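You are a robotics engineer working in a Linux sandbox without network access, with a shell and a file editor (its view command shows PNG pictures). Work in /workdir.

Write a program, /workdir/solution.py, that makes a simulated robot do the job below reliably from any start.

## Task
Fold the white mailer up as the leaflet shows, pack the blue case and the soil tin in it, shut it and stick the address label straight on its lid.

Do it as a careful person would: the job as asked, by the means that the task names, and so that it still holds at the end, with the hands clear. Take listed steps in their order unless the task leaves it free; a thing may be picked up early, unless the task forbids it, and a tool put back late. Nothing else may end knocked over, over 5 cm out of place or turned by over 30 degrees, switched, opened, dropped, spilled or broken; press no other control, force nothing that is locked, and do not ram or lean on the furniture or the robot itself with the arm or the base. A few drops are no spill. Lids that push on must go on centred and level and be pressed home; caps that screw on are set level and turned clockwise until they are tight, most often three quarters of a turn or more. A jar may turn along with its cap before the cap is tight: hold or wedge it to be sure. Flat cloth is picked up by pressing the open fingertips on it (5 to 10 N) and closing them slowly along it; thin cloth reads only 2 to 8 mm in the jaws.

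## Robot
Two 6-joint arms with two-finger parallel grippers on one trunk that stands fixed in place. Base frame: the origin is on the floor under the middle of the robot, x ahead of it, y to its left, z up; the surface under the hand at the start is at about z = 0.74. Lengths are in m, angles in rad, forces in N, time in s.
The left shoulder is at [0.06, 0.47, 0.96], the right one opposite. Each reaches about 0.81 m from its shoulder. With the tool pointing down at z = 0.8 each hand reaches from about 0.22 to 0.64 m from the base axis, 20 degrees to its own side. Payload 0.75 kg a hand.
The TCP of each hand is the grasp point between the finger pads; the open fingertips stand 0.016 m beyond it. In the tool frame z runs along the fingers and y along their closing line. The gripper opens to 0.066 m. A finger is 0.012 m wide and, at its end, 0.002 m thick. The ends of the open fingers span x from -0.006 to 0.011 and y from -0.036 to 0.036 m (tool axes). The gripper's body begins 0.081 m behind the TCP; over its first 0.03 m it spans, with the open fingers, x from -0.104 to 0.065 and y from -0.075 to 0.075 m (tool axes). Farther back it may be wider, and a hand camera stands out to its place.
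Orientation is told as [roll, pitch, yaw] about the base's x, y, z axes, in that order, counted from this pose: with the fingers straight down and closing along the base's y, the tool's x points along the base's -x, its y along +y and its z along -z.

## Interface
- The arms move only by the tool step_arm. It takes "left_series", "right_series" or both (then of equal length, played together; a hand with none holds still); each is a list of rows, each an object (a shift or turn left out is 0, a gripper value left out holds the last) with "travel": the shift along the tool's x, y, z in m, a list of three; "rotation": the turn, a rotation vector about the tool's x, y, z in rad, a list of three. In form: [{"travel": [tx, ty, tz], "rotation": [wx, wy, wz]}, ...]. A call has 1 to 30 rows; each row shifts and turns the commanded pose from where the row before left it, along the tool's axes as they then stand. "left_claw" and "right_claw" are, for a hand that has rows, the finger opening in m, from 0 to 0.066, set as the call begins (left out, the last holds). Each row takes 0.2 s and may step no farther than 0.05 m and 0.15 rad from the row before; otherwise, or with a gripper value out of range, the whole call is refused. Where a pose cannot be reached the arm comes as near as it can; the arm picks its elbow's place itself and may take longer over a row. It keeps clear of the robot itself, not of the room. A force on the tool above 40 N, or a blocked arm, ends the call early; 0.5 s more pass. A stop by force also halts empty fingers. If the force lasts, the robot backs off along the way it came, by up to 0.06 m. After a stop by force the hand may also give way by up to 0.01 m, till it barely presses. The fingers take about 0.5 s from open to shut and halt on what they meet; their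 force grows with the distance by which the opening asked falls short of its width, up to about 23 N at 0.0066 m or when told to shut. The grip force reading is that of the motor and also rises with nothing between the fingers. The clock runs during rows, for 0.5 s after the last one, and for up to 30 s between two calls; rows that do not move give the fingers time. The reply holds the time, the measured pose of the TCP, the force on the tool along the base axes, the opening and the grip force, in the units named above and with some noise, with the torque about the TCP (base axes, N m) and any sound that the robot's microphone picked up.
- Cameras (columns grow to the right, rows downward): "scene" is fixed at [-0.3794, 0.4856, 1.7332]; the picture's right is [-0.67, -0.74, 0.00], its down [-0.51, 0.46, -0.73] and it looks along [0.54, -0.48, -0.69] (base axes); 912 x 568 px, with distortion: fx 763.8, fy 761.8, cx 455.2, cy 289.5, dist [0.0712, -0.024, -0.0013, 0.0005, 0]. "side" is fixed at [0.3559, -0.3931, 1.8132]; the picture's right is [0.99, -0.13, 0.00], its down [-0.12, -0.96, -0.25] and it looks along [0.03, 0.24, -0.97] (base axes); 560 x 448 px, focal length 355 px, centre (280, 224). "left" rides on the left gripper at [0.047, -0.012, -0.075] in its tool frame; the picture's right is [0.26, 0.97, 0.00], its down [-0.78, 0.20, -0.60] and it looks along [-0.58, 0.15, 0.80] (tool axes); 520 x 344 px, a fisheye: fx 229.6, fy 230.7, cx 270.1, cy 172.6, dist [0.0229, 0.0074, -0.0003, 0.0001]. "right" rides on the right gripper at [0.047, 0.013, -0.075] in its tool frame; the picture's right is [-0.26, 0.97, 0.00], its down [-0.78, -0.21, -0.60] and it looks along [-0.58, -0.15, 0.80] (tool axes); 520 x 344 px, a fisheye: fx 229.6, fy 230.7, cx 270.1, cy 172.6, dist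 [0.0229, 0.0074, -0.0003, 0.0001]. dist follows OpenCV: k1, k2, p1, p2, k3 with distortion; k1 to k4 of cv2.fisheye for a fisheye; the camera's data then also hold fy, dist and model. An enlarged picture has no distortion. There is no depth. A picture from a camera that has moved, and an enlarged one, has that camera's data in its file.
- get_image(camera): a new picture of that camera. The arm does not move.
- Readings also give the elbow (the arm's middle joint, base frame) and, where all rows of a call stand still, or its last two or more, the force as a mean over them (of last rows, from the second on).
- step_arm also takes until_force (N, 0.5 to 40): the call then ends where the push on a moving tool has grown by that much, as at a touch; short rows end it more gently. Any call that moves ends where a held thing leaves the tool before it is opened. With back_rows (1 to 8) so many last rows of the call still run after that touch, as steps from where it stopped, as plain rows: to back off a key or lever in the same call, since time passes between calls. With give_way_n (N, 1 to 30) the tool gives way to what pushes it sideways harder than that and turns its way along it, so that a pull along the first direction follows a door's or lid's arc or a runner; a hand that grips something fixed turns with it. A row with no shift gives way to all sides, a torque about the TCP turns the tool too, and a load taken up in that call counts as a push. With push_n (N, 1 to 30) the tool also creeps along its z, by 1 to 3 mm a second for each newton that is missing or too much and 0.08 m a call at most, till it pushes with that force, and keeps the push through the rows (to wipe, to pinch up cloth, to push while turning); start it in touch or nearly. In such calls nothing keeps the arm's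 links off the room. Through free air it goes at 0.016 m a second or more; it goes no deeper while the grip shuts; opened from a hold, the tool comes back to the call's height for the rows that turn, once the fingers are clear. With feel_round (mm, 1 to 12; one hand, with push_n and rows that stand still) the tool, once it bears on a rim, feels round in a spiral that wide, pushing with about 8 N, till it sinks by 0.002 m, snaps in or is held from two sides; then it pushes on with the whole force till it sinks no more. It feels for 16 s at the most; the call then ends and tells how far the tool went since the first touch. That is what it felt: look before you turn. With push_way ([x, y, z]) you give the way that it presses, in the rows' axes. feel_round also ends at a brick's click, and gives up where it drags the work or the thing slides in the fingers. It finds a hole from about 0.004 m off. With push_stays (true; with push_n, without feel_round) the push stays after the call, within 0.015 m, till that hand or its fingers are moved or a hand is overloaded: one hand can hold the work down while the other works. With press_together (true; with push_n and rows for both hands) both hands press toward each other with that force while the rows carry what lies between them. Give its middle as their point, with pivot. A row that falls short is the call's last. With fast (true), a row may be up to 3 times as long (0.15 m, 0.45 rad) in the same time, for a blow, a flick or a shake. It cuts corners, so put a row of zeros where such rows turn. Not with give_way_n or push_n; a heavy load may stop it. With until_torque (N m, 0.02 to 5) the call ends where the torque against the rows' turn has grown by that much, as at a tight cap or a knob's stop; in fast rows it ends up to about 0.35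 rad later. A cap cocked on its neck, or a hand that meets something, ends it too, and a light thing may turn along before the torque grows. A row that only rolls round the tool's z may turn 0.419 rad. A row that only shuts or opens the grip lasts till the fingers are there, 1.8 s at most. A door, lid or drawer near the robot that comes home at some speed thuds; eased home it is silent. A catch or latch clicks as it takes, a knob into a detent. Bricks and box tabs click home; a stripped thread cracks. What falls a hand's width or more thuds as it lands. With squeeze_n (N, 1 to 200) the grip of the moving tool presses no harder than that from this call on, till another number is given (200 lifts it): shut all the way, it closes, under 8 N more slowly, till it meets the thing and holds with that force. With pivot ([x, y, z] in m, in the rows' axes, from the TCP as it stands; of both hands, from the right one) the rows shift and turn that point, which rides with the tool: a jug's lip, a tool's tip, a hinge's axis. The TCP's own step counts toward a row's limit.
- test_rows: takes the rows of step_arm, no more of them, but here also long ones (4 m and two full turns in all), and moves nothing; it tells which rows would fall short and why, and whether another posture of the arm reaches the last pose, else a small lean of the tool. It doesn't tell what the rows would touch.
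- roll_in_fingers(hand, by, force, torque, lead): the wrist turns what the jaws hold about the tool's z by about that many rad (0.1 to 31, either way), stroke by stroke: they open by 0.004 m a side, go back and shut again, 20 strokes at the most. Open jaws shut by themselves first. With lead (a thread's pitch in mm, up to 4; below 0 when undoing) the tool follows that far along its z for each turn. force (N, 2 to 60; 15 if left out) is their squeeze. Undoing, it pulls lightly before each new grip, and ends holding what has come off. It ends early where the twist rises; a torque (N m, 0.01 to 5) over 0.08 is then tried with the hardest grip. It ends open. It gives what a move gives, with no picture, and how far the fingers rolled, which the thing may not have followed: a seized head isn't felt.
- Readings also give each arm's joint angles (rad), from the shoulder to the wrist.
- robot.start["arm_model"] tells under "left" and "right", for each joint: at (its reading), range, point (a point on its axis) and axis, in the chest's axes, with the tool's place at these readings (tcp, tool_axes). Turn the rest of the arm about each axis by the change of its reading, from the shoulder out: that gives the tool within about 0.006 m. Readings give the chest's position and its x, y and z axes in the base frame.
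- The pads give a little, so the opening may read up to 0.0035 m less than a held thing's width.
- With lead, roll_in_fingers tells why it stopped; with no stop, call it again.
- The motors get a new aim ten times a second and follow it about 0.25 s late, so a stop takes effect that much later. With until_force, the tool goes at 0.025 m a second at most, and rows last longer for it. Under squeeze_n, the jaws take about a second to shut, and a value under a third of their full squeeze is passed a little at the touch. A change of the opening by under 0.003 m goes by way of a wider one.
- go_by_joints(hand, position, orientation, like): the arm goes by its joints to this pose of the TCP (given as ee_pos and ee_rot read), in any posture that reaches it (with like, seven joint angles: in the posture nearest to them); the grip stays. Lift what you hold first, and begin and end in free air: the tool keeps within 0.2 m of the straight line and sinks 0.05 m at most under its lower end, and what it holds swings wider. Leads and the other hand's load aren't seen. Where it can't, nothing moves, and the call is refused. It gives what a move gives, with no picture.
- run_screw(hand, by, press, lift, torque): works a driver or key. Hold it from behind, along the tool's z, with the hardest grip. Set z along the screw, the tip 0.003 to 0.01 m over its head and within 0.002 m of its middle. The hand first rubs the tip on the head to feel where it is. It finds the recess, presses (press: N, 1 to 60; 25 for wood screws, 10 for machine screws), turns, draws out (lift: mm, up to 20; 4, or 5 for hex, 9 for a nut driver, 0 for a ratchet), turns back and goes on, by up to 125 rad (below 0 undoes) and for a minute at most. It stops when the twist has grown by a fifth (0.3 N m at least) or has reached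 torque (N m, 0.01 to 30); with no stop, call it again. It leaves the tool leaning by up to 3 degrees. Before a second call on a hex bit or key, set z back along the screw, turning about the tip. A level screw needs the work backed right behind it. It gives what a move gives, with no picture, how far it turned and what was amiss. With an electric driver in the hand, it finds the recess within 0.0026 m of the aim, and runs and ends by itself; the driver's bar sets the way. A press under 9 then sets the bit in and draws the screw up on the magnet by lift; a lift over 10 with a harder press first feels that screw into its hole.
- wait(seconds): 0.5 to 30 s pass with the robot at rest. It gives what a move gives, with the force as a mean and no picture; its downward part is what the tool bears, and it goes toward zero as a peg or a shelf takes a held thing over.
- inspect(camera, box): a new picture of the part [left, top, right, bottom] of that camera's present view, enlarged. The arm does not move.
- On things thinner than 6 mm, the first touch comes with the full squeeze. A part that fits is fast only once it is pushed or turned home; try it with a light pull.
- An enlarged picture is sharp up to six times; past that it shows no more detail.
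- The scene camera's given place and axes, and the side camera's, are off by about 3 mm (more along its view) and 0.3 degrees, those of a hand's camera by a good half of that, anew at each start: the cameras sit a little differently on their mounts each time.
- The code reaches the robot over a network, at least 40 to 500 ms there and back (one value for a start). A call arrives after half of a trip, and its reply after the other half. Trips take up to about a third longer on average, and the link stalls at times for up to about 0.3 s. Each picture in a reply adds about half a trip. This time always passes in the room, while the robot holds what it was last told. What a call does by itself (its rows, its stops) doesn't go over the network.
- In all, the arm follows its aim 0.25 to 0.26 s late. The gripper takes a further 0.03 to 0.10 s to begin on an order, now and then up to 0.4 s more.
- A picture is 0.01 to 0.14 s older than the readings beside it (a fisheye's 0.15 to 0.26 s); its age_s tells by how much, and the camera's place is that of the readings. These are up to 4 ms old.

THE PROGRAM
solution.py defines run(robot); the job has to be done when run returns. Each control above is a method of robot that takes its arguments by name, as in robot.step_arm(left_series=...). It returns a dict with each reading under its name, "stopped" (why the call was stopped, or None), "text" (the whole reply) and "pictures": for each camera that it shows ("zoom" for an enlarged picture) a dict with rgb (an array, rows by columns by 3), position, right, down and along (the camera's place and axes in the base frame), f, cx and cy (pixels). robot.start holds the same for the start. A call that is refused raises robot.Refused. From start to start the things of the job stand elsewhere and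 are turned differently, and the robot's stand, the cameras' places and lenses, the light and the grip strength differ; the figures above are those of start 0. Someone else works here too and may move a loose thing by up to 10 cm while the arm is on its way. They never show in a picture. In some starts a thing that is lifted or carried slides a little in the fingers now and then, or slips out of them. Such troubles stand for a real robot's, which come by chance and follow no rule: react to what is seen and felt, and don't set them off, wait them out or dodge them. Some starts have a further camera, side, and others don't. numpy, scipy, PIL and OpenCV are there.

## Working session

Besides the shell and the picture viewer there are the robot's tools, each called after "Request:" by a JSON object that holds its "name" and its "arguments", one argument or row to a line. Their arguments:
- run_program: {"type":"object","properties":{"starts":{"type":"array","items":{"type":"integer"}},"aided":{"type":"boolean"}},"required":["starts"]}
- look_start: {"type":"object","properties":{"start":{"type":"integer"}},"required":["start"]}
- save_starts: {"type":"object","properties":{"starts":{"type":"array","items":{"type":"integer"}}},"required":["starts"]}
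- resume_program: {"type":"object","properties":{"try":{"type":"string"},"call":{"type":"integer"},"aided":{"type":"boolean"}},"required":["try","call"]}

Start 0 reads:
t: 0.0
left_ee_pos: [0.3532, 0.01, 1.013]
left_ee_rot: [0.021, 0.014, -0.003]
left_wrist_force: [0.2, -0.4, -0.5]
left_torque: [0.02, 0.01, -0.02]
left_finger_gap: 0.066
left_grip_force: 0.0
left_joint angles: [1.004, 0.942, 0.0, 0.199, 0.0, 2.026, 0.998]
left_elbow: [0.2091, 0.236, 1.088]
right_ee_pos: [0.3237, -0.3595, 1.047]
right_ee_rot: [-0.007, 0.016, 0.004]
right_wrist_force: [0.3, 0.4, -0.8]
right_torque: [-0.03, 0.0, 0.0]
right_finger_gap: 0.066
right_grip_force: 0.1
right_joint angles: [0.396, -0.229, 0.0, 1.862, 0.0, 1.525, 0.393]
right_elbow: [0.0508, -0.474, 1.266]
chest position: [0.0, 0.0, 0.9601]
chest axes: [[1.0, 0.0, 0.0], [0.0, 1.0, 0.0], [0.0, 0.0, 1.0]]
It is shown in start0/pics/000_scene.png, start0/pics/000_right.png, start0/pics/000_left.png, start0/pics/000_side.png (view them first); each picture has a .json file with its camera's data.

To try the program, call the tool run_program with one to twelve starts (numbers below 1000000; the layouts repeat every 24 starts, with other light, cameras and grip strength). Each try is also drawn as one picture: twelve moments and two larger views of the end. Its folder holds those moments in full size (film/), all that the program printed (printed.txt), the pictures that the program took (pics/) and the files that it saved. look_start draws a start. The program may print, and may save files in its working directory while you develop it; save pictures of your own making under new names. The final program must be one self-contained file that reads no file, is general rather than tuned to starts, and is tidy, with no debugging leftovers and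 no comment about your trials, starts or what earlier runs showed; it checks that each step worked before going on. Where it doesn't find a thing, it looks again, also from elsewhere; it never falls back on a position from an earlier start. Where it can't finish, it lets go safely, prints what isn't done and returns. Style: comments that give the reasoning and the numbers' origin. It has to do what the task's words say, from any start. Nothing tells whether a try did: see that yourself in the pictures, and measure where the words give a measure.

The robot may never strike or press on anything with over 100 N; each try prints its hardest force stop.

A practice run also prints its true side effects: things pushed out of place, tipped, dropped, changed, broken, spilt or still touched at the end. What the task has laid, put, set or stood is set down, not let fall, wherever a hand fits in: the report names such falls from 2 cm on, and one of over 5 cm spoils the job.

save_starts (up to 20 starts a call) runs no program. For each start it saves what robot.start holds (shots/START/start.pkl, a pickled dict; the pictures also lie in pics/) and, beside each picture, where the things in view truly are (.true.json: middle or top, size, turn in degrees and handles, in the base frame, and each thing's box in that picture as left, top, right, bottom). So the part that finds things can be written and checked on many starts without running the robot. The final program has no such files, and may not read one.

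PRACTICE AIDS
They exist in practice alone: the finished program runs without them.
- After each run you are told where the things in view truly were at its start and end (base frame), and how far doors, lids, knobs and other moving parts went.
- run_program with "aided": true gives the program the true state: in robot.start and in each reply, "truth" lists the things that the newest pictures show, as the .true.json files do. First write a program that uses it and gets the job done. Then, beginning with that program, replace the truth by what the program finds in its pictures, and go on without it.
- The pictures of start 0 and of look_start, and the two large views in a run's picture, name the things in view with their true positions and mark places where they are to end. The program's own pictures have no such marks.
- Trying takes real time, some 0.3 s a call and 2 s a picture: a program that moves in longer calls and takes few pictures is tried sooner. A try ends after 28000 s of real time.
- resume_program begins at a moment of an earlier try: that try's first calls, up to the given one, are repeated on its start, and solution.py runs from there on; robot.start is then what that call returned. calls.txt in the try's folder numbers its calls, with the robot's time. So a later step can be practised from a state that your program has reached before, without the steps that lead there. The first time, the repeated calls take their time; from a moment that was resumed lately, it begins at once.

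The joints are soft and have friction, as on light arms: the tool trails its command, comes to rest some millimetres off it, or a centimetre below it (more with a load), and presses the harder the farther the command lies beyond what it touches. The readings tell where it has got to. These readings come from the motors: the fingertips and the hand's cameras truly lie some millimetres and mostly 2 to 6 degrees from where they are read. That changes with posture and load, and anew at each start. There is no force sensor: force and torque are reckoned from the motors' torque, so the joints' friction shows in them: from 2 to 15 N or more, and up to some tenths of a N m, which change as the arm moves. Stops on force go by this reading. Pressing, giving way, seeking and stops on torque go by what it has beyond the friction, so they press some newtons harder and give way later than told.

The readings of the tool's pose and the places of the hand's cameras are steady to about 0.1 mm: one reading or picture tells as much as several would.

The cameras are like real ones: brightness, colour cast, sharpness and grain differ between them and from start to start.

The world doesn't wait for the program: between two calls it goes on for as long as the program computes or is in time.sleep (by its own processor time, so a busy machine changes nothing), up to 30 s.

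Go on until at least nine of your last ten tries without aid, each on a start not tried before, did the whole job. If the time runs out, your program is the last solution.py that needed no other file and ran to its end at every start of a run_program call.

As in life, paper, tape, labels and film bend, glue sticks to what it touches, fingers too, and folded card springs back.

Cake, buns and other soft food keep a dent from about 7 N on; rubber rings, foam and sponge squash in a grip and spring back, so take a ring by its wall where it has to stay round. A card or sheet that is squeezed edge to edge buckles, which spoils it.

```bash
cd /workdir; ls -laR . | head -60; cat start0/pics/*.json; nproc; free -g; python3 -V
```

```text
.:
total 16
drwxr-xr-x  4 agent agent 4096 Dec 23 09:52 .
drwxr-xr-x 22 root  root  4096 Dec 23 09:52 ..
drwxr-xr-x  2 agent agent 4096 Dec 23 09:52 pics
drwxr-xr-x  3 agent agent 4096 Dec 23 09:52 start0

./pics:
total 8
drwxr-xr-x 2 agent agent 4096 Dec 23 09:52 .
drwxr-xr-x 4 agent agent 4096 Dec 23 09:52 ..

./start0:
total 12
drwxr-xr-x 3 agent agent 4096 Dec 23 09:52 .
drwxr-xr-x 4 agent agent 4096 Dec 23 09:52 ..
drwxr-xr-x 2 agent agent 4096 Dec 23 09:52 pics

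./start0/pics:
total 1668
drwxr-xr-x 2 agent agent   4096 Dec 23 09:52 .
drwxr-xr-x 3 agent agent   4096 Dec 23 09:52 ..
-rw-r--r-- 1 agent agent    273 Jan  1  1970 000_left.json
-rw-r--r-- 1 agent agent 292420 Jan  1  1970 000_left.png
-rw-r--r-- 1 agent agent    276 Jan  1  1970 000_right.json
-rw-r--r-- 1 agent agent 295517 Jan  1  1970 000_right.png
-rw-r--r-- 1 agent agent    277 Jan  1  1970 000_scene.json
-rw-r--r-- 1 agent agent 694425 Jan  1  1970 000_scene.png
-rw-r--r-- 1 agent agent    196 Jan  1  1970 000_side.json
-rw-r--r-- 1 agent agent 389410 Jan  1  1970 000_side.png
{"position": [0.3072, -0.0044, 1.0886], "right": [-0.2517, 0.9675, 0.025], "down": [0.7853, 0.1891, 0.5895], "along": [0.5656, 0.168, -0.8074], "f": 229.6, "cx": 270.1, "cy": 172.6, "fy": 230.7, "dist": [0.0229, 0.0074, -0.0003, 0.0001], "model": "fisheye", "age_s": 0.244}{"position": [0.278, -0.3463, 1.1233], "right": [0.2533, 0.9674, -0.0103], "down": [0.7863, -0.1997, 0.5847], "along": [0.5635, -0.1562, -0.8112], "f": 229.6, "cx": 270.1, "cy": 172.6, "fy": 230.7, "dist": [0.0229, 0.0074, -0.0003, 0.0001], "model": "fisheye", "age_s": 0.175}{"position": [-0.3794, 0.4856, 1.7332], "right": [-0.6671, -0.745, 0.0], "down": [-0.5119, 0.4584, -0.7265], "along": [0.5412, -0.4847, -0.6871], "f": 763.8, "cx": 455.2, "cy": 289.5, "fy": 761.8, "dist": [0.0712, -0.024, -0.0013, 0.0005, 0], "model": "radial", "age_s": 0.095}{"position": [0.3559, -0.3931, 1.8132], "right": [0.992, -0.126, 0.0], "down": [-0.1222, -0.9615, -0.2462], "along": [0.031, 0.2443, -0.9692], "f": 354.6, "cx": 280.0, "cy": 224.0, "age_s": 0.104}2
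               total        used        free      shared  buff/cache   available
Mem:               3           0           3           0           0           3
Swap:              0           0           0
Python 3.13.15
```

View /workdir/start0/pics/000_scene.png

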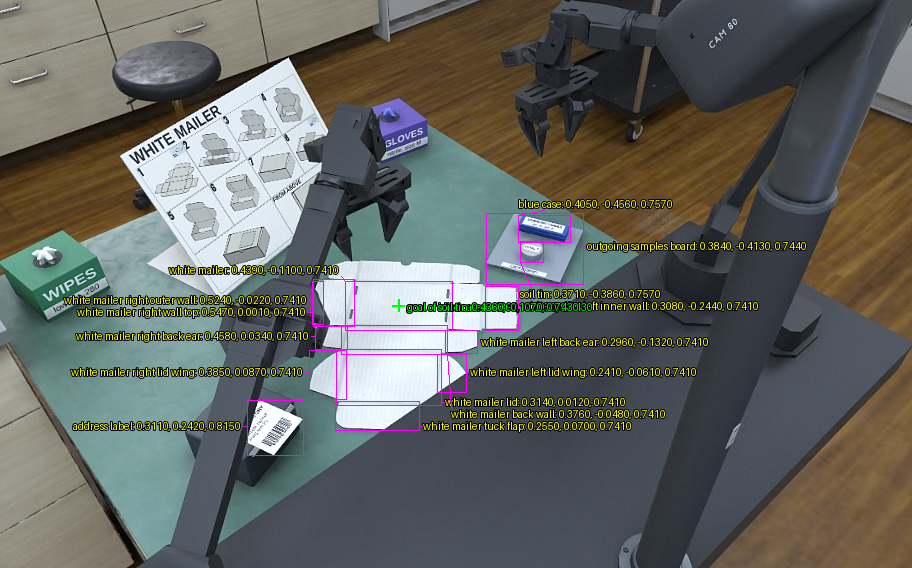

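View /workdir/start0/pics/000_side.png

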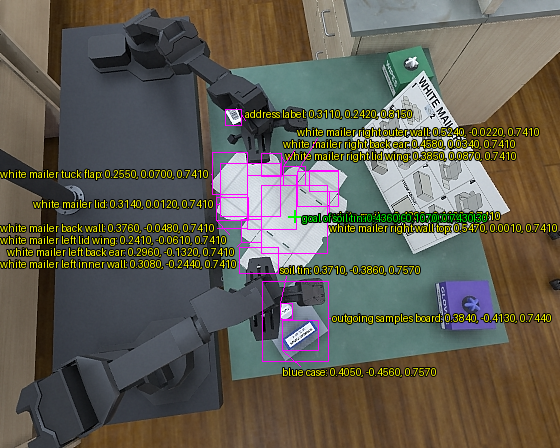

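View /workdir/start0/pics/000_left.png

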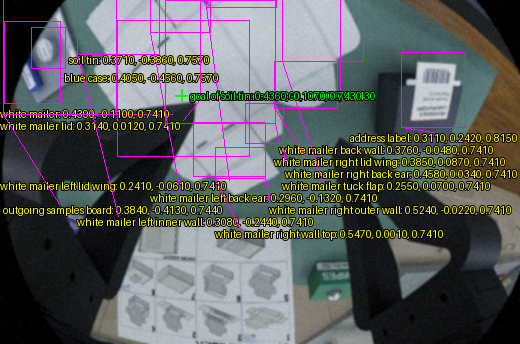

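View /workdir/start0/pics/000_right.png

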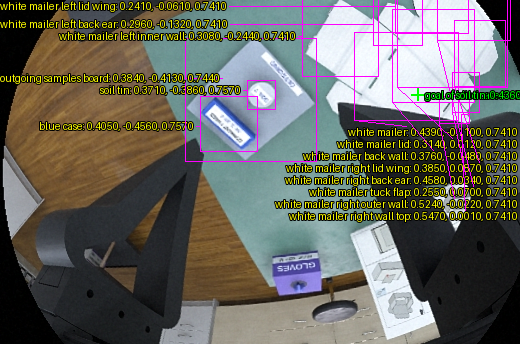

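Request:
{"name": "save_starts", "arguments": {
  "starts": [0,1,2,3,4,5,6,7,8,9,10,11]
}}

```text
shots/0: start.pkl, pics/000_scene.true.json, pics/000_right.true.json, pics/000_left.true.json, pics/000_side.true.json
shots/1: start.pkl, pics/000_scene.true.json, pics/000_right.true.json, pics/000_left.true.json, pics/000_side.true.json
shots/2: start.pkl, pics/000_scene.true.json, pics/000_right.true.json, pics/000_left.true.json, pics/000_side.true.json
shots/3: start.pkl, pics/000_scene.true.json, pics/000_right.true.json, pics/000_left.true.json, pics/000_side.true.json
shots/4: start.pkl, pics/000_scene.true.json, pics/000_right.true.json, pics/000_left.true.json, pics/000_side.true.json
shots/5: start.pkl, pics/000_scene.true.json, pics/000_right.true.json, pics/000_left.true.json, pics/000_side.true.json
shots/6: start.pkl, pics/000_scene.true.json, pics/000_right.true.json, pics/000_left.true.json, pics/000_side.true.json
shots/7: start.pkl, pics/000_scene.true.json, pics/000_right.true.json, pics/000_left.true.json, pics/000_side.true.json
shots/8: start.pkl, pics/000_scene.true.json, pics/000_right.true.json, pics/000_left.true.json, pics/000_side.true.json
shots/9: start.pkl, pics/000_scene.true.json, pics/000_right.true.json, pics/000_left.true.json, pics/000_side.true.json
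shots/10: start.pkl, pics/000_scene.true.json, pics/000_right.true.json, pics/000_left.true.json, pics/000_side.true.json
shots/11: start.pkl, pics/000_scene.true.json, pics/000_right.true.json, pics/000_left.true.json, pics/000_side.true.json
```

Request:
{"name": "save_starts", "arguments": {
  "starts": [12,13,14,15,16,17,18,19,20,21,22,23]
}}

```text
shots/12: start.pkl, pics/000_scene.true.json, pics/000_right.true.json, pics/000_left.true.json, pics/000_side.true.json
shots/13: start.pkl, pics/000_scene.true.json, pics/000_right.true.json, pics/000_left.true.json, pics/000_side.true.json
shots/14: start.pkl, pics/000_scene.true.json, pics/000_right.true.json, pics/000_left.true.json, pics/000_side.true.json
shots/15: start.pkl, pics/000_scene.true.json, pics/000_right.true.json, pics/000_left.true.json, pics/000_side.true.json
shots/16: start.pkl, pics/000_scene.true.json, pics/000_right.true.json, pics/000_left.true.json, pics/000_side.true.json
shots/17: start.pkl, pics/000_scene.true.json, pics/000_right.true.json, pics/000_left.true.json, pics/000_side.true.json
shots/18: start.pkl, pics/000_scene.true.json, pics/000_right.true.json, pics/000_left.true.json, pics/000_side.true.json
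shots/19: start.pkl, pics/000_scene.true.json, pics/000_right.true.json, pics/000_left.true.json, pics/000_side.true.json
shots/20: start.pkl, pics/000_scene.true.json, pics/000_right.true.json, pics/000_left.true.json, pics/000_side.true.json
shots/21: start.pkl, pics/000_scene.true.json, pics/000_right.true.json, pics/000_left.true.json, pics/000_side.true.json
shots/22: start.pkl, pics/000_scene.true.json, pics/000_right.true.json, pics/000_left.true.json, pics/000_side.true.json
shots/23: start.pkl, pics/000_scene.true.json, pics/000_right.true.json, pics/000_left.true.json, pics/000_side.true.json
```

```bash
cd /workdir; ls shots/0/pics; cat shots/0/pics/000_scene.true.json; echo; python3 -c "
import pickle
s=pickle.load(open('shots/0/start.pkl','rb'))
for k,v in s.items():
    if k=='pictures':
        for c,p in v.items(): print(c,{a:(b.shape if a=='rgb' else b) for a,b in p.items()})
    else: print(k,':',v)
"
```

```text
000_left.json
000_left.png
000_left.true.json
000_right.json
000_right.png
000_right.true.json
000_scene.json
000_scene.png
000_scene.true.json
000_side.json
000_side.png
000_side.true.json
{"time_s": 0.0, "things": [{"name": "white mailer", "centre": [0.439, -0.11, 0.741], "size": [0.186, 0.118, 0.003], "yaw": 46.0, "tilt": 0, "foot_top_z": [0.74, 0.743], "box": [345, 281, 452, 330]}, {"name": "blue case", "centre": [0.405, -0.456, 0.757], "size": [0.1, 0.034, 0.018], "yaw": -154.0, "tilt": 0, "foot_top_z": [0.748, 0.766], "box": [518, 215, 570, 242]}, {"name": "white mailer inside", "top": [0.436, -0.107, 0.743], "size": [0.142, 0.091], "yaw": 46.0}, {"name": "soil tin", "centre": [0.371, -0.386, 0.757], "size": [0.044, 0.044, 0.018], "yaw": -154.0, "tilt": 0, "foot_top_z": [0.748, 0.766], "box": [520, 241, 543, 262]}, {"name": "address label",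 "centre": [0.311, 0.242, 0.815], "size": [0.07, 0.085, 0.0], "yaw": -68.0, "tilt": 0, "foot_top_z": [0.814, 0.816], "box": [247, 400, 303, 455]}, {"name": "white mailer lid", "centre": [0.314, 0.012, 0.741], "moves": "turns", "axis": [0.7, 0.72, 0.0], "pivot": [0.355, -0.028, 0.741], "now": -0.0, "shut_open": [90.0, 0.0], "box": [336, 349, 441, 405]}, {"name": "white mailer back wall", "centre": [0.376, -0.048, 0.741], "moves": "turns", "axis": [0.7, 0.72, 0.0], "pivot": [0.397, -0.069, 0.741], "now": -0.0, "shut_open": [90.0, 0.0], "box": [341, 325, 447, 354]}, {"name": "white mailer right lid wing", "centre": [0.385, 0.087, 0.741], "handles": [[0.39, 0.11, 0.741]], "moves": "turns", "axis": [0.72, -0.7, 0.0], "pivot": [0.372, 0.069, 0.741], "now": 0.0, "shut_open": [90.0, 0.0], "box": [309, 350, 346, 399]}, {"name": "white mailer right back ear", "centre": [0.458, 0.034, 0.741], "handles": [[0.475, 0.046, 0.741]], "moves": "turns", "axis": [0.72, -0.7, 0.0], "pivot": [0.438, 0.016, 0.741], "now": 0.0, "shut_open": [90.0, 0.0], "box": [315, 326, 347, 349]}, {"name": "white mailer tuck flap", "centre": [0.255, 0.07, 0.741], "handles": [[0.242, 0.082, 0.741]], "moves": "turns", "axis": [0.7, 0.72, 0.0], "pivot": [0.273, 0.052, 0.741], "now": -0.0, "shut_open": [90.0, 0.0], "box": [335, 401, 419, 430]}, {"name": "white mailer left lid wing", "centre": [0.241, -0.061, 0.741], "handles": [[0.218, -0.067, 0.741]], "moves": "turns", "axis": [-0.72, 0.7, 0.0], "pivot": [0.258, -0.048, 0.741], "now": 0.0, "shut_open": [90.0, 0.0], "box": [437, 354, 466, 392]}, {"name": "white mailer left back ear", "centre": [0.296, -0.132, 0.741], "handles": [[0.284, -0.15, 0.741]], "moves": "turns", "axis": [-0.72, 0.7, 0.0], "pivot": [0.312, -0.112, 0.741], "now": 0.0, "shut_open": [90.0, 0.0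], "box": [445, 330, 477, 353]}, {"name": "outgoing samples board", "centre": [0.384, -0.413, 0.744], "size": [0.15, 0.17, 0.008], "yaw": -154.0, "tilt": 0, "foot_top_z": [0.74, 0.748], "box": [486, 213, 583, 284]}, {"name": "white mailer right outer wall", "centre": [0.524, -0.022, 0.741], "moves": "turns", "axis": [0.72, -0.7, 0.0], "pivot": [0.504, -0.043, 0.741], "now": -0.0, "shut_open": [90.0, 0.0], "box": [313, 279, 354, 326]}, {"name": "white mailer left inner wall", "centre": [0.308, -0.244, 0.741], "handles": [[0.294, -0.258, 0.741]], "moves": "turns", "axis": [-0.72, 0.7, 0.0], "pivot": [0.328, -0.223, 0.741], "now": 0.0, "shut_open": [90.0, 0.0], "box": [485, 286, 518, 330]}, {"name": "white mailer right wall top", "centre": [0.547, 0.001, 0.741], "moves": "turns", "axis": [0.72, -0.7, 0.0], "pivot": [0.544, -0.002, 0.741], "now": 0.0, "shut_open": [90.0, 0.0], "box": [312, 281, 323, 324]}]}
stopped : None
text : t: 0.0
left_ee_pos: [0.3532, 0.01, 1.013]
left_ee_rot: [0.021, 0.014, -0.003]
left_wrist_force: [0.2, -0.4, -0.5]
left_torque: [0.02, 0.01, -0.02]
left_finger_gap: 0.066
left_grip_force: 0.0
left_joint angles: [1.004, 0.942, 0.0, 0.199, 0.0, 2.026, 0.998]
left_elbow: [0.2091, 0.236, 1.088]
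right_ee_pos: [0.3237, -0.3595, 1.047]
right_ee_rot: [-0.007, 0.016, 0.004]
right_wrist_force: [0.3, 0.4, -0.8]
right_torque: [-0.03, 0.0, 0.0]
right_finger_gap: 0.066
right_grip_force: 0.1
right_joint angles: [0.396, -0.229, 0.0, 1.862, 0.0, 1.525, 0.393]
right_elbow: [0.0508, -0.474, 1.266]
chest position: [0.0, 0.0, 0.9601]
chest axes: [[1.0, 0.0, 0.0], [0.0, 1.0, 0.0], [0.0, 0.0, 1.0]]
t : 0.0
left_ee_pos : [0.3532, 0.01, 1.013]
left_ee_rot : [0.021, 0.014, -0.003]
left_wrist_force : [0.2, -0.4, -0.5]
left_torque : [0.02, 0.01, -0.02]
left_finger_gap : 0.066
left_grip_force : 0.0
left_joint angles : [1.004, 0.942, 0.0, 0.199, 0.0, 2.026, 0.998]
left_elbow : [0.2091, 0.236, 1.088]
right_ee_pos : [0.3237, -0.3595, 1.047]
right_ee_rot : [-0.007, 0.016, 0.004]
right_wrist_force : [0.3, 0.4, -0.8]
right_torque : [-0.03, 0.0, 0.0]
right_finger_gap : 0.066
right_grip_force : 0.1
right_joint angles : [0.396, -0.229, 0.0, 1.862, 0.0, 1.525, 0.393]
right_elbow : [0.0508, -0.474, 1.266]
chest position : [0.0, 0.0, 0.9601]
chest axes : [[1.0, 0.0, 0.0], [0.0, 1.0, 0.0], [0.0, 0.0, 1.0]]
scene {'position': array([-0.3794,  0.4856,  1.7332]), 'right': array([-0.6671, -0.745 ,  0.    ]), 'down': array([-0.5119,  0.4584, -0.7265]), 'along': array([ 0.5412, -0.4847, -0.6871]), 'f': 763.8, 'cx': 455.2, 'cy': 289.5, 'fy': 761.8, 'dist': array([ 0.0712, -0.024 , -0.0013,  0.0005,  0.    ]), 'model': 'radial', 'age_s': 0.095, 'rgb': (568, 912, 3)}
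right {'position': array([ 0.278 , -0.3463,  1.1233]), 'right': array([ 0.2533,  0.9674, -0.0103]), 'down': array([ 0.7863, -0.1997,  0.5847]), 'along': array([ 0.5635, -0.1562, -0.8112]), 'f': 229.6, 'cx': 270.1, 'cy': 172.6, 'fy': 230.7, 'dist': array([ 0.0229,  0.0074, -0.0003,  0.0001]), 'model': 'fisheye', 'age_s': 0.175, 'rgb': (344, 520, 3)}
left {'position': array([ 0.3072, -0.0044,  1.0886]), 'right': array([-0.2517,  0.9675,  0.025 ]), 'down': array([0.7853, 0.1891, 0.5895]), 'along': array([ 0.5656,  0.168 , -0.8074]), 'f': 229.6, 'cx': 270.1, 'cy': 172.6, 'fy': 230.7, 'dist': array([ 0.0229,  0.0074, -0.0003,  0.0001]), 'model': 'fisheye', 'age_s': 0.244, 'rgb': (344, 520, 3)}
side {'position': array([ 0.3559, -0.3931,  1.8132]), 'right': array([ 0.992, -0.126,  0.   ]), 'down': array([-0.1222, -0.9615, -0.2462]), 'along': array([ 0.031 ,  0.2443, -0.9692]), 'f': 354.6, 'cx': 280.0, 'cy': 224.0, 'age_s': 0.104, 'rgb': (448, 560, 3)}
arm_model : {'left': {'at': [1.00322, 0.94318, 0.0, 0.19879, 0.0007, 2.02563, 0.99833], 'range': [[-3.05433, 3.05433], [-1.81514, 1.22173], [0.0, 0.0], [0.03491, 3.10669], [-3.05433, 3.05433], [-1.8326, 2.19911], [-3.05433, 3.05433]], 'point': [[0.06, 0.47, -0.048], [0.06, 0.47, 0.0], [0.06, 0.47, 0.0], [0.2094, 0.2358, 0.1279], [0.3072, 0.0824, 0.2111], [0.3561, 0.0057, 0.2527], [0.3545, 0.008, 0.148]], 'axis': [[0.0, 0.0, -1.0], [0.8432, 0.5376, 0.0], [0.0, 0.0, 0.0], [0.8432, 0.5376, 0.0], [-0.489, 0.7669, -0.4157], [0.8433, 0.5374, -0.0007], [0.0146, -0.0217, 0.9997]], 'slides': [False, False, False, False, False, False, False], 'tcp': [0.3532, 0.01, 0.053], 'tool_axes': [[-0.9999, 0.0042, 0.0139], [0.0046, 0.9998, 0.0216], [-0.0138, 0.0217, -0.9997]]}, 'right': {'at': [0.39619, -0.22881, 0.0, 1.86296, 0.00052, 1.52559, 0.39235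], 'range': [[-3.05433, 3.05433], [-1.81514, 1.22173], [0.0, 0.0], [0.03491, 3.10669], [-3.05433, 3.05433], [-1.8326, 2.19911], [-3.05433, 3.05433]], 'point': [[0.06, -0.47, -0.0481], [0.06, -0.47, 0.0], [0.06, -0.47, 0.0], [0.0507, -0.4739, 0.3057], [0.2349, -0.3969, 0.293], [0.3269, -0.3584, 0.2867], [0.3252, -0.359, 0.182]], 'axis': [[0.0, 0.0, 1.0], [-0.3858, 0.9226, 0.0], [0.0, 0.0, 0.0], [-0.3858, 0.9226, 0.0], [0.9207, 0.3851, -0.0633], [-0.3858, 0.9226, 0.0005], [-0.0168, -0.0065, -0.9998]], 'slides': [False, False, False, False, False, False, False], 'tcp': [0.3237, -0.3597, 0.087], 'tool_axes': [[-0.9999, -0.0028, 0.0161], [-0.0029, 1.0, -0.0065], [-0.016, -0.0065, -0.9999]]}}
```

```bash
cd /workdir; python3 -c "
import json,glob,pickle
for s in range(24):
    T={}
    for f in glob.glob(f'shots/{s}/pics/*.true.json'):
        for t in json.load(open(f))['things']: T[t['name']]=t
    st=pickle.load(open(f'shots/{s}/start.pkl','rb'))
    print('==',s, list(st['pictures']), st['left_ee_pos'], st['right_ee_pos'], st['chest position'])
    for n,t in T.items():
        if 'moves' in t: continue
        print('   ',n,t.get('centre',t.get('top')),t['size'],t['yaw'],t.get('foot_top_z'))
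"; python3 -c "
import json,glob
T={}
for f in glob.glob('shots/0/pics/*.true.json'):
    for t in json.load(open(f))['things']: T[t['name']]=t
for t in T.values(): print(t)
"
```

```text
== 0 ['scene', 'right', 'left', 'side'] [0.3532, 0.01, 1.013] [0.3237, -0.3595, 1.047] [0.0, 0.0, 0.9601]
    white mailer [0.439, -0.11, 0.741] [0.186, 0.118, 0.003] 46.0 [0.74, 0.743]
    blue case [0.405, -0.456, 0.757] [0.1, 0.034, 0.018] -154.0 [0.748, 0.766]
    white mailer inside [0.436, -0.107, 0.743] [0.142, 0.091] 46.0 None
    soil tin [0.371, -0.386, 0.757] [0.044, 0.044, 0.018] -154.0 [0.748, 0.766]
    address label [0.311, 0.242, 0.815] [0.07, 0.085, 0.0] -68.0 [0.814, 0.816]
    outgoing samples board [0.384, -0.413, 0.744] [0.15, 0.17, 0.008] -154.0 [0.74, 0.748]
== 1 ['scene', 'right', 'left', 'side'] [0.3468, 0.0617, 0.9919] [0.3539, -0.2221, 1.0748] [0.0, 0.0, 0.9601]
    white mailer [0.341, -0.037, 0.741] [0.186, 0.118, 0.003] -111.0 [0.74, 0.743]
    blue case [0.585, -0.362, 0.757] [0.1, 0.034, 0.018] -108.0 [0.748, 0.766]
    white mailer inside [0.345, -0.038, 0.743] [0.142, 0.091] -111.0 None
    soil tin [0.511, -0.339, 0.757] [0.044, 0.044, 0.018] -108.0 [0.748, 0.766]
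    address label [0.329, 0.293, 0.815] [0.07, 0.085, 0.0] -81.0 [0.814, 0.816]
    label feeder [0.369, 0.299, 0.777] [0.12, 0.118, 0.075] -81.0 [0.74, 0.815]
== 2 ['scene', 'right', 'left', 'side'] [0.288, -0.0113, 0.9746] [0.3473, -0.3878, 1.0506] [0.0001, 0.0, 0.96]
    white mailer [0.312, -0.183, 0.741] [0.186, 0.118, 0.003] -88.0 [0.74, 0.743]
    blue case [0.51, -0.519, 0.757] [0.1, 0.034, 0.018] -162.0 [0.748, 0.766]
    white mailer inside [0.316, -0.183, 0.743] [0.142, 0.091] -88.0 None
    soil tin [0.486, -0.445, 0.757] [0.044, 0.044, 0.018] -162.0 [0.748, 0.766]
    address label [0.337, 0.205, 0.815] [0.07, 0.085, 0.0] -96.0 [0.814, 0.816]
    label feeder [0.378, 0.201, 0.777] [0.12, 0.118, 0.075] -96.0 [0.74, 0.815]
== 3 ['scene', 'right', 'left', 'side'] [0.3456, 0.0735, 1.0193] [0.2843, -0.7528, 0.964] [0.0001, -0.0, 0.9598]
    white mailer [0.341, -0.035, 0.741] [0.186, 0.118, 0.003] -88.0 [0.74, 0.743]
    blue case [0.56, -0.356, 0.757] [0.1, 0.034, 0.018] 145.0 [0.748, 0.766]
    white mailer inside [0.345, -0.035, 0.743] [0.142, 0.091] -88.0 None
    soil tin [0.605, -0.292, 0.757] [0.044, 0.044, 0.018] 145.0 [0.748, 0.766]
    address label [0.365, 0.363, 0.815] [0.07, 0.085, 0.0] -86.0 [0.814, 0.816]
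== 4 ['scene', 'right', 'left', 'side'] [0.404, 0.2634, 0.9928] [0.3589, -0.6746, 1.0243] [0.0, -0.0, 0.96]
    white mailer [0.388, 0.128, 0.741] [0.186, 0.118, 0.003] -88.0 [0.74, 0.743]
    blue case [0.563, -0.176, 0.757] [0.1, 0.034, 0.018] 39.0 [0.748, 0.766]
    white mailer inside [0.392, 0.128, 0.743] [0.142, 0.091] -88.0 None
    soil tin [0.612, -0.237, 0.757] [0.044, 0.044, 0.018] 39.0 [0.748, 0.766]
    address label [0.352, 0.433, 0.815] [0.07, 0.085, 0.0] -61.0 [0.814, 0.816]
    label feeder [0.387, 0.453, 0.777] [0.12, 0.118, 0.075] -61.0 [0.74, 0.815]
== 5 ['scene', 'right', 'left', 'side'] [0.2889, 0.0079, 1.0581] [0.3462, -0.4713, 1.0751] [-0.0, 0.0001, 0.9599]
    white mailer [0.269, -0.142, 0.741] [0.186, 0.118, 0.003] -84.0 [0.74, 0.743]
    blue case [0.432, -0.366, 0.757] [0.1, 0.034, 0.018] 40.0 [0.748, 0.766]
    white mailer inside [0.273, -0.142, 0.743] [0.142, 0.091] -84.0 None
    soil tin [0.483, -0.426, 0.757] [0.044, 0.044, 0.018] 40.0 [0.748, 0.766]
    address label [0.299, 0.265, 0.815] [0.07, 0.085, 0.0] -96.0 [0.814, 0.816]
    outgoing samples board [0.463, -0.403, 0.744] [0.15, 0.17, 0.008] 40.0 [0.74, 0.748]
== 6 ['scene', 'right', 'left', 'side'] [0.2877, 0.0244, 1.0684] [0.4135, -0.3599, 1.0089] [0.0, 0.0002, 0.9599]
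    white mailer [0.351, -0.084, 0.741] [0.186, 0.118, 0.003] -96.0 [0.74, 0.743]
    blue case [0.528, -0.396, 0.757] [0.1, 0.034, 0.018] 166.0 [0.748, 0.766]
    white mailer inside [0.355, -0.084, 0.743] [0.142, 0.091] -96.0 None
    soil tin [0.547, -0.32, 0.757] [0.044, 0.044, 0.018] 166.0 [0.748, 0.766]
    address label [0.388, 0.29, 0.815] [0.07, 0.085, 0.0] -115.0 [0.814, 0.816]
    outgoing samples board [0.539, -0.349, 0.744] [0.15, 0.17, 0.008] 166.0 [0.74, 0.748]
== 7 ['scene', 'right', 'left', 'side'] [0.3371, 0.1063, 1.0214] [0.4077, -0.2995, 1.0563] [0.0, -0.0001, 0.96]
    white mailer [0.323, -0.004, 0.741] [0.186, 0.118, 0.003] -65.0 [0.74, 0.743]
    blue case [0.386, -0.299, 0.757] [0.1, 0.034, 0.018] -1.0 [0.748, 0.766]
    white mailer inside [0.326, -0.002, 0.743] [0.142, 0.091] -65.0 None
    soil tin [0.384, -0.377, 0.757] [0.044, 0.044, 0.018] -1.0 [0.748, 0.766]
    address label [0.308, 0.358, 0.815] [0.07, 0.085, 0.0] -107.0 [0.814, 0.816]
    outgoing samples board [0.385, -0.347, 0.744] [0.15, 0.17, 0.008] -1.0 [0.74, 0.748]
    label feeder [0.346, 0.346, 0.777] [0.12, 0.118, 0.075] -107.0 [0.74, 0.815]
== 8 ['scene', 'right', 'left', 'side'] [0.3517, 0.0234, 0.9966] [0.3549, -0.2943, 1.0053] [-0.0001, 0.0, 0.96]
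    white mailer [0.387, -0.114, 0.741] [0.186, 0.118, 0.003] -110.0 [0.74, 0.743]
    blue case [0.442, -0.445, 0.757] [0.1, 0.034, 0.018] 85.0 [0.748, 0.766]
    white mailer inside [0.39, -0.116, 0.743] [0.142, 0.091] -110.0 None
    soil tin [0.52, -0.452, 0.757] [0.044, 0.044, 0.018] 85.0 [0.748, 0.766]
    address label [0.35, 0.249, 0.815] [0.07, 0.085, 0.0] -93.0 [0.814, 0.816]
== 9 ['scene', 'right', 'left', 'side'] [0.2876, 0.0044, 0.9465] [0.3416, -0.3965, 0.9825] [0.0, 0.0001, 0.9601]
    white mailer [0.374, -0.111, 0.741] [0.186, 0.118, 0.003] -127.0 [0.74, 0.743]
    blue case [0.466, -0.488, 0.757] [0.1, 0.034, 0.018] -141.0 [0.748, 0.766]
    white mailer inside [0.377, -0.114, 0.743] [0.142, 0.091] -127.0 None
    soil tin [0.417, -0.427, 0.757] [0.044, 0.044, 0.018] -141.0 [0.748, 0.766]
    address label [0.344, 0.252, 0.815] [0.07, 0.085, 0.0] -60.0 [0.814, 0.816]
    outgoing samples board [0.436, -0.451, 0.744] [0.15, 0.17, 0.008] -141.0 [0.74, 0.748]
== 10 ['scene', 'right', 'left', 'side'] [0.2678, 0.1101, 1.0665] [0.3303, -0.1236, 1.0518] [-0.0, -0.0, 0.96]
    white mailer [0.341, 0.01, 0.741] [0.186, 0.118, 0.003] -82.0 [0.74, 0.743]
    blue case [0.556, -0.223, 0.757] [0.1, 0.034, 0.018] 84.0 [0.748, 0.766]
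    white mailer inside [0.345, 0.01, 0.743] [0.142, 0.091] -82.0 None
    soil tin [0.634, -0.232, 0.757] [0.044, 0.044, 0.018] 84.0 [0.748, 0.766]
    address label [0.399, 0.421, 0.815] [0.07, 0.085, 0.0] -98.0 [0.814, 0.816]
== 11 ['scene', 'right', 'left', 'side'] [0.3332, 0.1186, 1.0055] [0.3476, -0.2317, 1.0546] [-0.0002, -0.0001, 0.9599]
    white mailer [0.365, -0.039, 0.741] [0.186, 0.118, 0.003] -108.0 [0.74, 0.743]
    blue case [0.546, -0.345, 0.757] [0.1, 0.034, 0.018] -122.0 [0.748, 0.766]
    white mailer inside [0.369, -0.04, 0.743] [0.142, 0.091] -108.0 None
    soil tin [0.479, -0.304, 0.757] [0.044, 0.044, 0.018] -122.0 [0.748, 0.766]
    address label [0.405, 0.376, 0.815] [0.07, 0.085, 0.0] -104.0 [0.814, 0.816]
== 12 ['scene', 'right', 'left', 'side'] [0.2856, 0.0431, 1.0453] [0.4213, -0.402, 0.9956] [-0.0001, -0.0, 0.96]
    white mailer [0.407, -0.028, 0.741] [0.186, 0.118, 0.003] 160.0 [0.74, 0.743]
    blue case [0.292, -0.422, 0.757] [0.1, 0.034, 0.018] 96.0 [0.748, 0.766]
    white mailer inside [0.406, -0.032, 0.743] [0.142, 0.091] 160.0 None
    soil tin [0.369, -0.414, 0.757] [0.044, 0.044, 0.018] 96.0 [0.748, 0.766]
    address label [0.301, 0.312, 0.815] [0.07, 0.085, 0.0] -89.0 [0.814, 0.816]
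    outgoing samples board [0.339, -0.417, 0.744] [0.15, 0.17, 0.008] 96.0 [0.74, 0.748]
== 13 ['scene', 'right', 'left', 'side'] [0.3885, 0.2518, 1.0006] [0.346, -0.064, 0.9755] [-0.0, 0.0001, 0.96]
    white mailer [0.303, 0.08, 0.741] [0.186, 0.118, 0.003] -92.0 [0.74, 0.743]
    blue case [0.457, -0.148, 0.757] [0.1, 0.034, 0.018] 87.0 [0.748, 0.766]
    white mailer inside [0.307, 0.08, 0.743] [0.142, 0.091] -92.0 None
    soil tin [0.535, -0.152, 0.757] [0.044, 0.044, 0.018] 87.0 [0.748, 0.766]
    address label [0.306, 0.436, 0.815] [0.07, 0.085, 0.0] -78.0 [0.814, 0.816]
== 14 ['scene', 'right', 'left', 'side'] [0.3474, 0.0634, 0.9697] [0.3437, -0.2377, 1.072] [-0.0, -0.0001, 0.9601]
    white mailer [0.324, 0.005, 0.741] [0.186, 0.118, 0.003] -89.0 [0.74, 0.743]
    blue case [0.468, -0.297, 0.757] [0.1, 0.034, 0.018] 19.0 [0.748, 0.766]
    white mailer inside [0.328, 0.005, 0.743] [0.142, 0.091] -89.0 None
    soil tin [0.494, -0.37, 0.757] [0.044, 0.044, 0.018] 19.0 [0.748, 0.766]
    address label [0.312, 0.359, 0.815] [0.07, 0.085, 0.0] -76.0 [0.814, 0.816]
== 15 ['scene', 'right', 'left', 'side'] [0.3922, 0.2672, 1.0138] [0.2815, -0.0627, 1.0403] [-0.0002, 0.0003, 0.9601]
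    white mailer [0.391, 0.154, 0.741] [0.186, 0.118, 0.003] -76.0 [0.74, 0.743]
    blue case [0.595, -0.245, 0.757] [0.1, 0.034, 0.018] -58.0 [0.748, 0.766]
    white mailer inside [0.395, 0.155, 0.743] [0.142, 0.091] -76.0 None
    soil tin [0.529, -0.286, 0.757] [0.044, 0.044, 0.018] -58.0 [0.748, 0.766]
    address label [0.31, 0.457, 0.815] [0.07, 0.085, 0.0] -70.0 [0.814, 0.816]
    label feeder [0.348, 0.471, 0.777] [0.12, 0.118, 0.075] -70.0 [0.74, 0.815]
== 16 ['scene', 'right', 'left', 'side'] [0.2711, 0.1015, 1.0664] [0.3269, -0.1324, 0.9914] [-0.0001, -0.0001, 0.9601]
    white mailer [0.481, 0.073, 0.741] [0.186, 0.118, 0.003] 81.0 [0.74, 0.743]
    blue case [0.359, -0.322, 0.757] [0.1, 0.034, 0.018] 69.0 [0.748, 0.766]
    white mailer inside [0.477, 0.073, 0.743] [0.142, 0.091] 81.0 None
    soil tin [0.432, -0.35, 0.757] [0.044, 0.044, 0.018] 69.0 [0.748, 0.766]
    address label [0.369, 0.362, 0.815] [0.07, 0.085, 0.0] -111.0 [0.814, 0.816]
    outgoing samples board [0.404, -0.339, 0.744] [0.15, 0.17, 0.008] 69.0 [0.74, 0.748]
== 17 ['scene', 'right', 'left', 'side'] [0.2869, -0.0212, 0.9461] [0.4097, -0.4183, 1.0601] [0.0, 0.0, 0.9601]
    white mailer [0.307, -0.11, 0.741] [0.186, 0.118, 0.003] -64.0 [0.74, 0.743]
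    blue case [0.544, -0.471, 0.757] [0.1, 0.034, 0.018] -123.0 [0.748, 0.766]
    white mailer inside [0.31, -0.108, 0.743] [0.142, 0.091] -64.0 None
    soil tin [0.478, -0.429, 0.757] [0.044, 0.044, 0.018] -123.0 [0.748, 0.766]
    address label [0.301, 0.206, 0.815] [0.07, 0.085, 0.0] -92.0 [0.814, 0.816]
    label feeder [0.341, 0.205, 0.777] [0.12, 0.118, 0.075] -92.0 [0.74, 0.815]
== 18 ['scene', 'right', 'left', 'side'] [0.2866, 0.0381, 1.0352] [0.4286, -0.3515, 1.0706] [0.0, -0.0001, 0.96]
    white mailer [0.365, -0.123, 0.741] [0.186, 0.118, 0.003] -95.0 [0.74, 0.743]
    blue case [0.63, -0.351, 0.757] [0.1, 0.034, 0.018] -78.0 [0.748, 0.766]
    white mailer inside [0.369, -0.123, 0.743] [0.142, 0.091] -95.0 None
    soil tin [0.554, -0.367, 0.757] [0.044, 0.044, 0.018] -78.0 [0.748, 0.766]
    address label [0.343, 0.223, 0.815] [0.07, 0.085, 0.0] -56.0 [0.814, 0.816]
    label feeder [0.377, 0.246, 0.777] [0.12, 0.118, 0.075] -56.0 [0.74, 0.815]
== 19 ['scene', 'right', 'left', 'side'] [0.276, 0.0879, 1.0535] [0.3922, -0.2599, 1.0151] [0.0, -0.0, 0.96]
    white mailer [0.366, -0.039, 0.741] [0.186, 0.118, 0.003] -83.0 [0.74, 0.743]
    blue case [0.55, -0.398, 0.757] [0.1, 0.034, 0.018] 179.0 [0.748, 0.766]
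    white mailer inside [0.37, -0.039, 0.743] [0.142, 0.091] -83.0 None
    soil tin [0.551, -0.32, 0.757] [0.044, 0.044, 0.018] 179.0 [0.748, 0.766]
    address label [0.305, 0.348, 0.815] [0.07, 0.085, 0.0] -96.0 [0.814, 0.816]
    outgoing samples board [0.55, -0.35, 0.744] [0.15, 0.17, 0.008] 179.0 [0.74, 0.748]
== 20 ['scene', 'right', 'left', 'side'] [0.3464, 0.0669, 1.0153] [0.348, -0.2308, 1.0174] [-0.0001, -0.0003, 0.96]
    white mailer [0.34, -0.015, 0.741] [0.186, 0.118, 0.003] -93.0 [0.74, 0.743]
    blue case [0.45, -0.315, 0.757] [0.1, 0.034, 0.018] -54.0 [0.748, 0.766]
    white mailer inside [0.344, -0.015, 0.743] [0.142, 0.091] -93.0 None
    soil tin [0.387, -0.361, 0.757] [0.044, 0.044, 0.018] -54.0 [0.748, 0.766]
    address label [0.348, 0.336, 0.815] [0.07, 0.085, 0.0] -101.0 [0.814, 0.816]
    outgoing samples board [0.412, -0.343, 0.744] [0.15, 0.17, 0.008] -54.0 [0.74, 0.748]
== 21 ['scene', 'right', 'left', 'side'] [0.343, 0.0833, 0.9917] [0.3567, -0.2171, 1.0208] [-0.0001, -0.0002, 0.96]
    white mailer [0.364, 0.009, 0.741] [0.186, 0.118, 0.003] -115.0 [0.74, 0.743]
    blue case [0.373, -0.302, 0.757] [0.1, 0.034, 0.018] 12.0 [0.748, 0.766]
    white mailer inside [0.368, 0.007, 0.743] [0.142, 0.091] -115.0 None
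    soil tin [0.389, -0.379, 0.757] [0.044, 0.044, 0.018] 12.0 [0.748, 0.766]
    address label [0.338, 0.349, 0.815] [0.07, 0.085, 0.0] -111.0 [0.814, 0.816]
== 22 ['scene', 'right', 'left', 'side'] [0.3455, 0.0721, 0.9806] [0.4543, -0.302, 1.0046] [0.0, -0.0, 0.96]
    white mailer [0.337, -0.05, 0.741] [0.186, 0.118, 0.003] -67.0 [0.74, 0.743]
    blue case [0.542, -0.293, 0.757] [0.1, 0.034, 0.018] 175.0 [0.748, 0.766]
    white mailer inside [0.34, -0.048, 0.743] [0.142, 0.091] -67.0 None
    soil tin [0.548, -0.215, 0.757] [0.044, 0.044, 0.018] 175.0 [0.748, 0.766]
    address label [0.344, 0.325, 0.815] [0.07, 0.085, 0.0] -90.0 [0.814, 0.816]
    outgoing samples board [0.545, -0.245, 0.744] [0.15, 0.17, 0.008] 175.0 [0.74, 0.748]
== 23 ['scene', 'right', 'left', 'side'] [0.348, 0.0548, 0.982] [0.3875, -0.3515, 1.0023] [-0.0001, 0.0, 0.96]
    white mailer [0.322, -0.027, 0.741] [0.186, 0.118, 0.003] -114.0 [0.74, 0.743]
    blue case [0.395, -0.43, 0.757] [0.1, 0.034, 0.018] -140.0 [0.748, 0.766]
    white mailer inside [0.326, -0.028, 0.743] [0.142, 0.091] -114.0 None
    soil tin [0.345, -0.37, 0.757] [0.044, 0.044, 0.018] -140.0 [0.748, 0.766]
    address label [0.321, 0.286, 0.815] [0.07, 0.085, 0.0] -75.0 [0.814, 0.816]
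    outgoing samples board [0.365, -0.393, 0.744] [0.15, 0.17, 0.008] -140.0 [0.74, 0.748]
    label feeder [0.36, 0.296, 0.777] [0.12, 0.118, 0.075] -75.0 [0.74, 0.815]
{'name': 'white mailer', 'centre': [0.439, -0.11, 0.741], 'size': [0.186, 0.118, 0.003], 'yaw': 46.0, 'tilt': 0, 'foot_top_z': [0.74, 0.743], 'box': [117, 20, 249, 156]}
{'name': 'blue case', 'centre': [0.405, -0.456, 0.757], 'size': [0.1, 0.034, 0.018], 'yaw': -154.0, 'tilt': 0, 'foot_top_z': [0.748, 0.766], 'box': [4, 21, 60, 103]}
{'name': 'white mailer inside', 'top': [0.436, -0.107, 0.743], 'size': [0.142, 0.091], 'yaw': 46.0}
{'name': 'soil tin', 'centre': [0.371, -0.386, 0.757], 'size': [0.044, 0.044, 0.018], 'yaw': -154.0, 'tilt': 0, 'foot_top_z': [0.748, 0.766], 'box': [31, 27, 65, 68]}
{'name': 'address label', 'centre': [0.311, 0.242, 0.815], 'size': [0.07, 0.085, 0.0], 'yaw': -68.0, 'tilt': 0, 'foot_top_z': [0.814, 0.816], 'box': [401, 52, 465, 127]}
{'name': 'white mailer lid', 'centre': [0.314, 0.012, 0.741], 'moves': 'turns', 'axis': [0.7, 0.72, 0.0], 'pivot': [0.355, -0.028, 0.741], 'now': -0.0, 'shut_open': [90.0, 0.0], 'box': [200, -34, 340, 99]}
{'name': 'white mailer back wall', 'centre': [0.376, -0.048, 0.741], 'moves': 'turns', 'axis': [0.7, 0.72, 0.0], 'pivot': [0.397, -0.069, 0.741], 'now': -0.0, 'shut_open': [90.0, 0.0], 'box': [165, 0, 275, 123]}
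{'name': 'white mailer right lid wing', 'centre': [0.385, 0.087, 0.741], 'handles': [[0.39, 0.11, 0.741]], 'moves': 'turns', 'axis': [0.72, -0.7, 0.0], 'pivot': [0.372, 0.069, 0.741], 'now': 0.0, 'shut_open': [90.0, 0.0], 'box': [274, 61, 337, 108]}
{'name': 'white mailer right back ear', 'centre': [0.458, 0.034, 0.741], 'handles': [[0.475, 0.046, 0.741]], 'moves': 'turns', 'axis': [0.72, -0.7, 0.0], 'pivot': [0.438, 0.016, 0.741], 'now': 0.0, 'shut_open': [90.0, 0.0], 'box': [245, 103, 283, 143]}
{'name': 'white mailer tuck flap', 'centre': [0.255, 0.07, 0.741], 'handles': [[0.242, 0.082, 0.741]], 'moves': 'turns', 'axis': [0.7, 0.72, 0.0], 'pivot': [0.273, 0.052, 0.741], 'now': -0.0, 'shut_open': [90.0, 0.0], 'box': [282, -46, 363, 61]}
{'name': 'white mailer left lid wing', 'centre': [0.241, -0.061, 0.741], 'handles': [[0.218, -0.067, 0.741]], 'moves': 'turns', 'axis': [-0.72, 0.7, 0.0], 'pivot': [0.258, -0.048, 0.741], 'now': 0.0, 'shut_open': [90.0, 0.0], 'box': [206, -56, 276, 7]}
{'name': 'white mailer left back ear', 'centre': [0.296, -0.132, 0.741], 'handles': [[0.284, -0.15, 0.741]], 'moves': 'turns', 'axis': [-0.72, 0.7, 0.0], 'pivot': [0.312, -0.112, 0.741], 'now': 0.0, 'shut_open': [90.0, 0.0], 'box': [150, -22, 210, 32]}
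{'name': 'outgoing samples board', 'centre': [0.384, -0.413, 0.744], 'size': [0.15, 0.17, 0.008], 'yaw': -154.0, 'tilt': 0, 'foot_top_z': [0.74, 0.748], 'box': [3, -29, 116, 114]}
{'name': 'white mailer right outer wall', 'centre': [0.524, -0.022, 0.741], 'moves': 'turns', 'axis': [0.72, -0.7, 0.0], 'pivot': [0.504, -0.043, 0.741], 'now': -0.0, 'shut_open': [90.0, 0.0], 'box': [193, 122, 265, 176]}
{'name': 'white mailer left inner wall', 'centre': [0.308, -0.244, 0.741], 'handles': [[0.294, -0.258, 0.741]], 'moves': 'turns', 'axis': [-0.72, 0.7, 0.0], 'pivot': [0.328, -0.223, 0.741], 'now': 0.0, 'shut_open': [90.0, 0.0], 'box': [77, -36, 159, 54]}
{'name': 'white mailer right wall top', 'centre': [0.547, 0.001, 0.741], 'moves': 'turns', 'axis': [0.72, -0.7, 0.0], 'pivot': [0.544, -0.002, 0.741], 'now': 0.0, 'shut_open': [90.0, 0.0], 'box': [215, 147, 265, 178]}
```

```bash
cd /workdir; python3 -c "
from PIL import Image
for k in range(2):
    W=Image.new('RGB',(608*3,379*4))
    for i in range(12):
        im=Image.open(f'shots/{k*12+i}/pics/000_scene.png').resize((608,379))
        W.paste(im,((i%3)*608,(i//3)*379))
    W.save(f'/tmp/m{k}.png')
"
```

```text
(no output)
```

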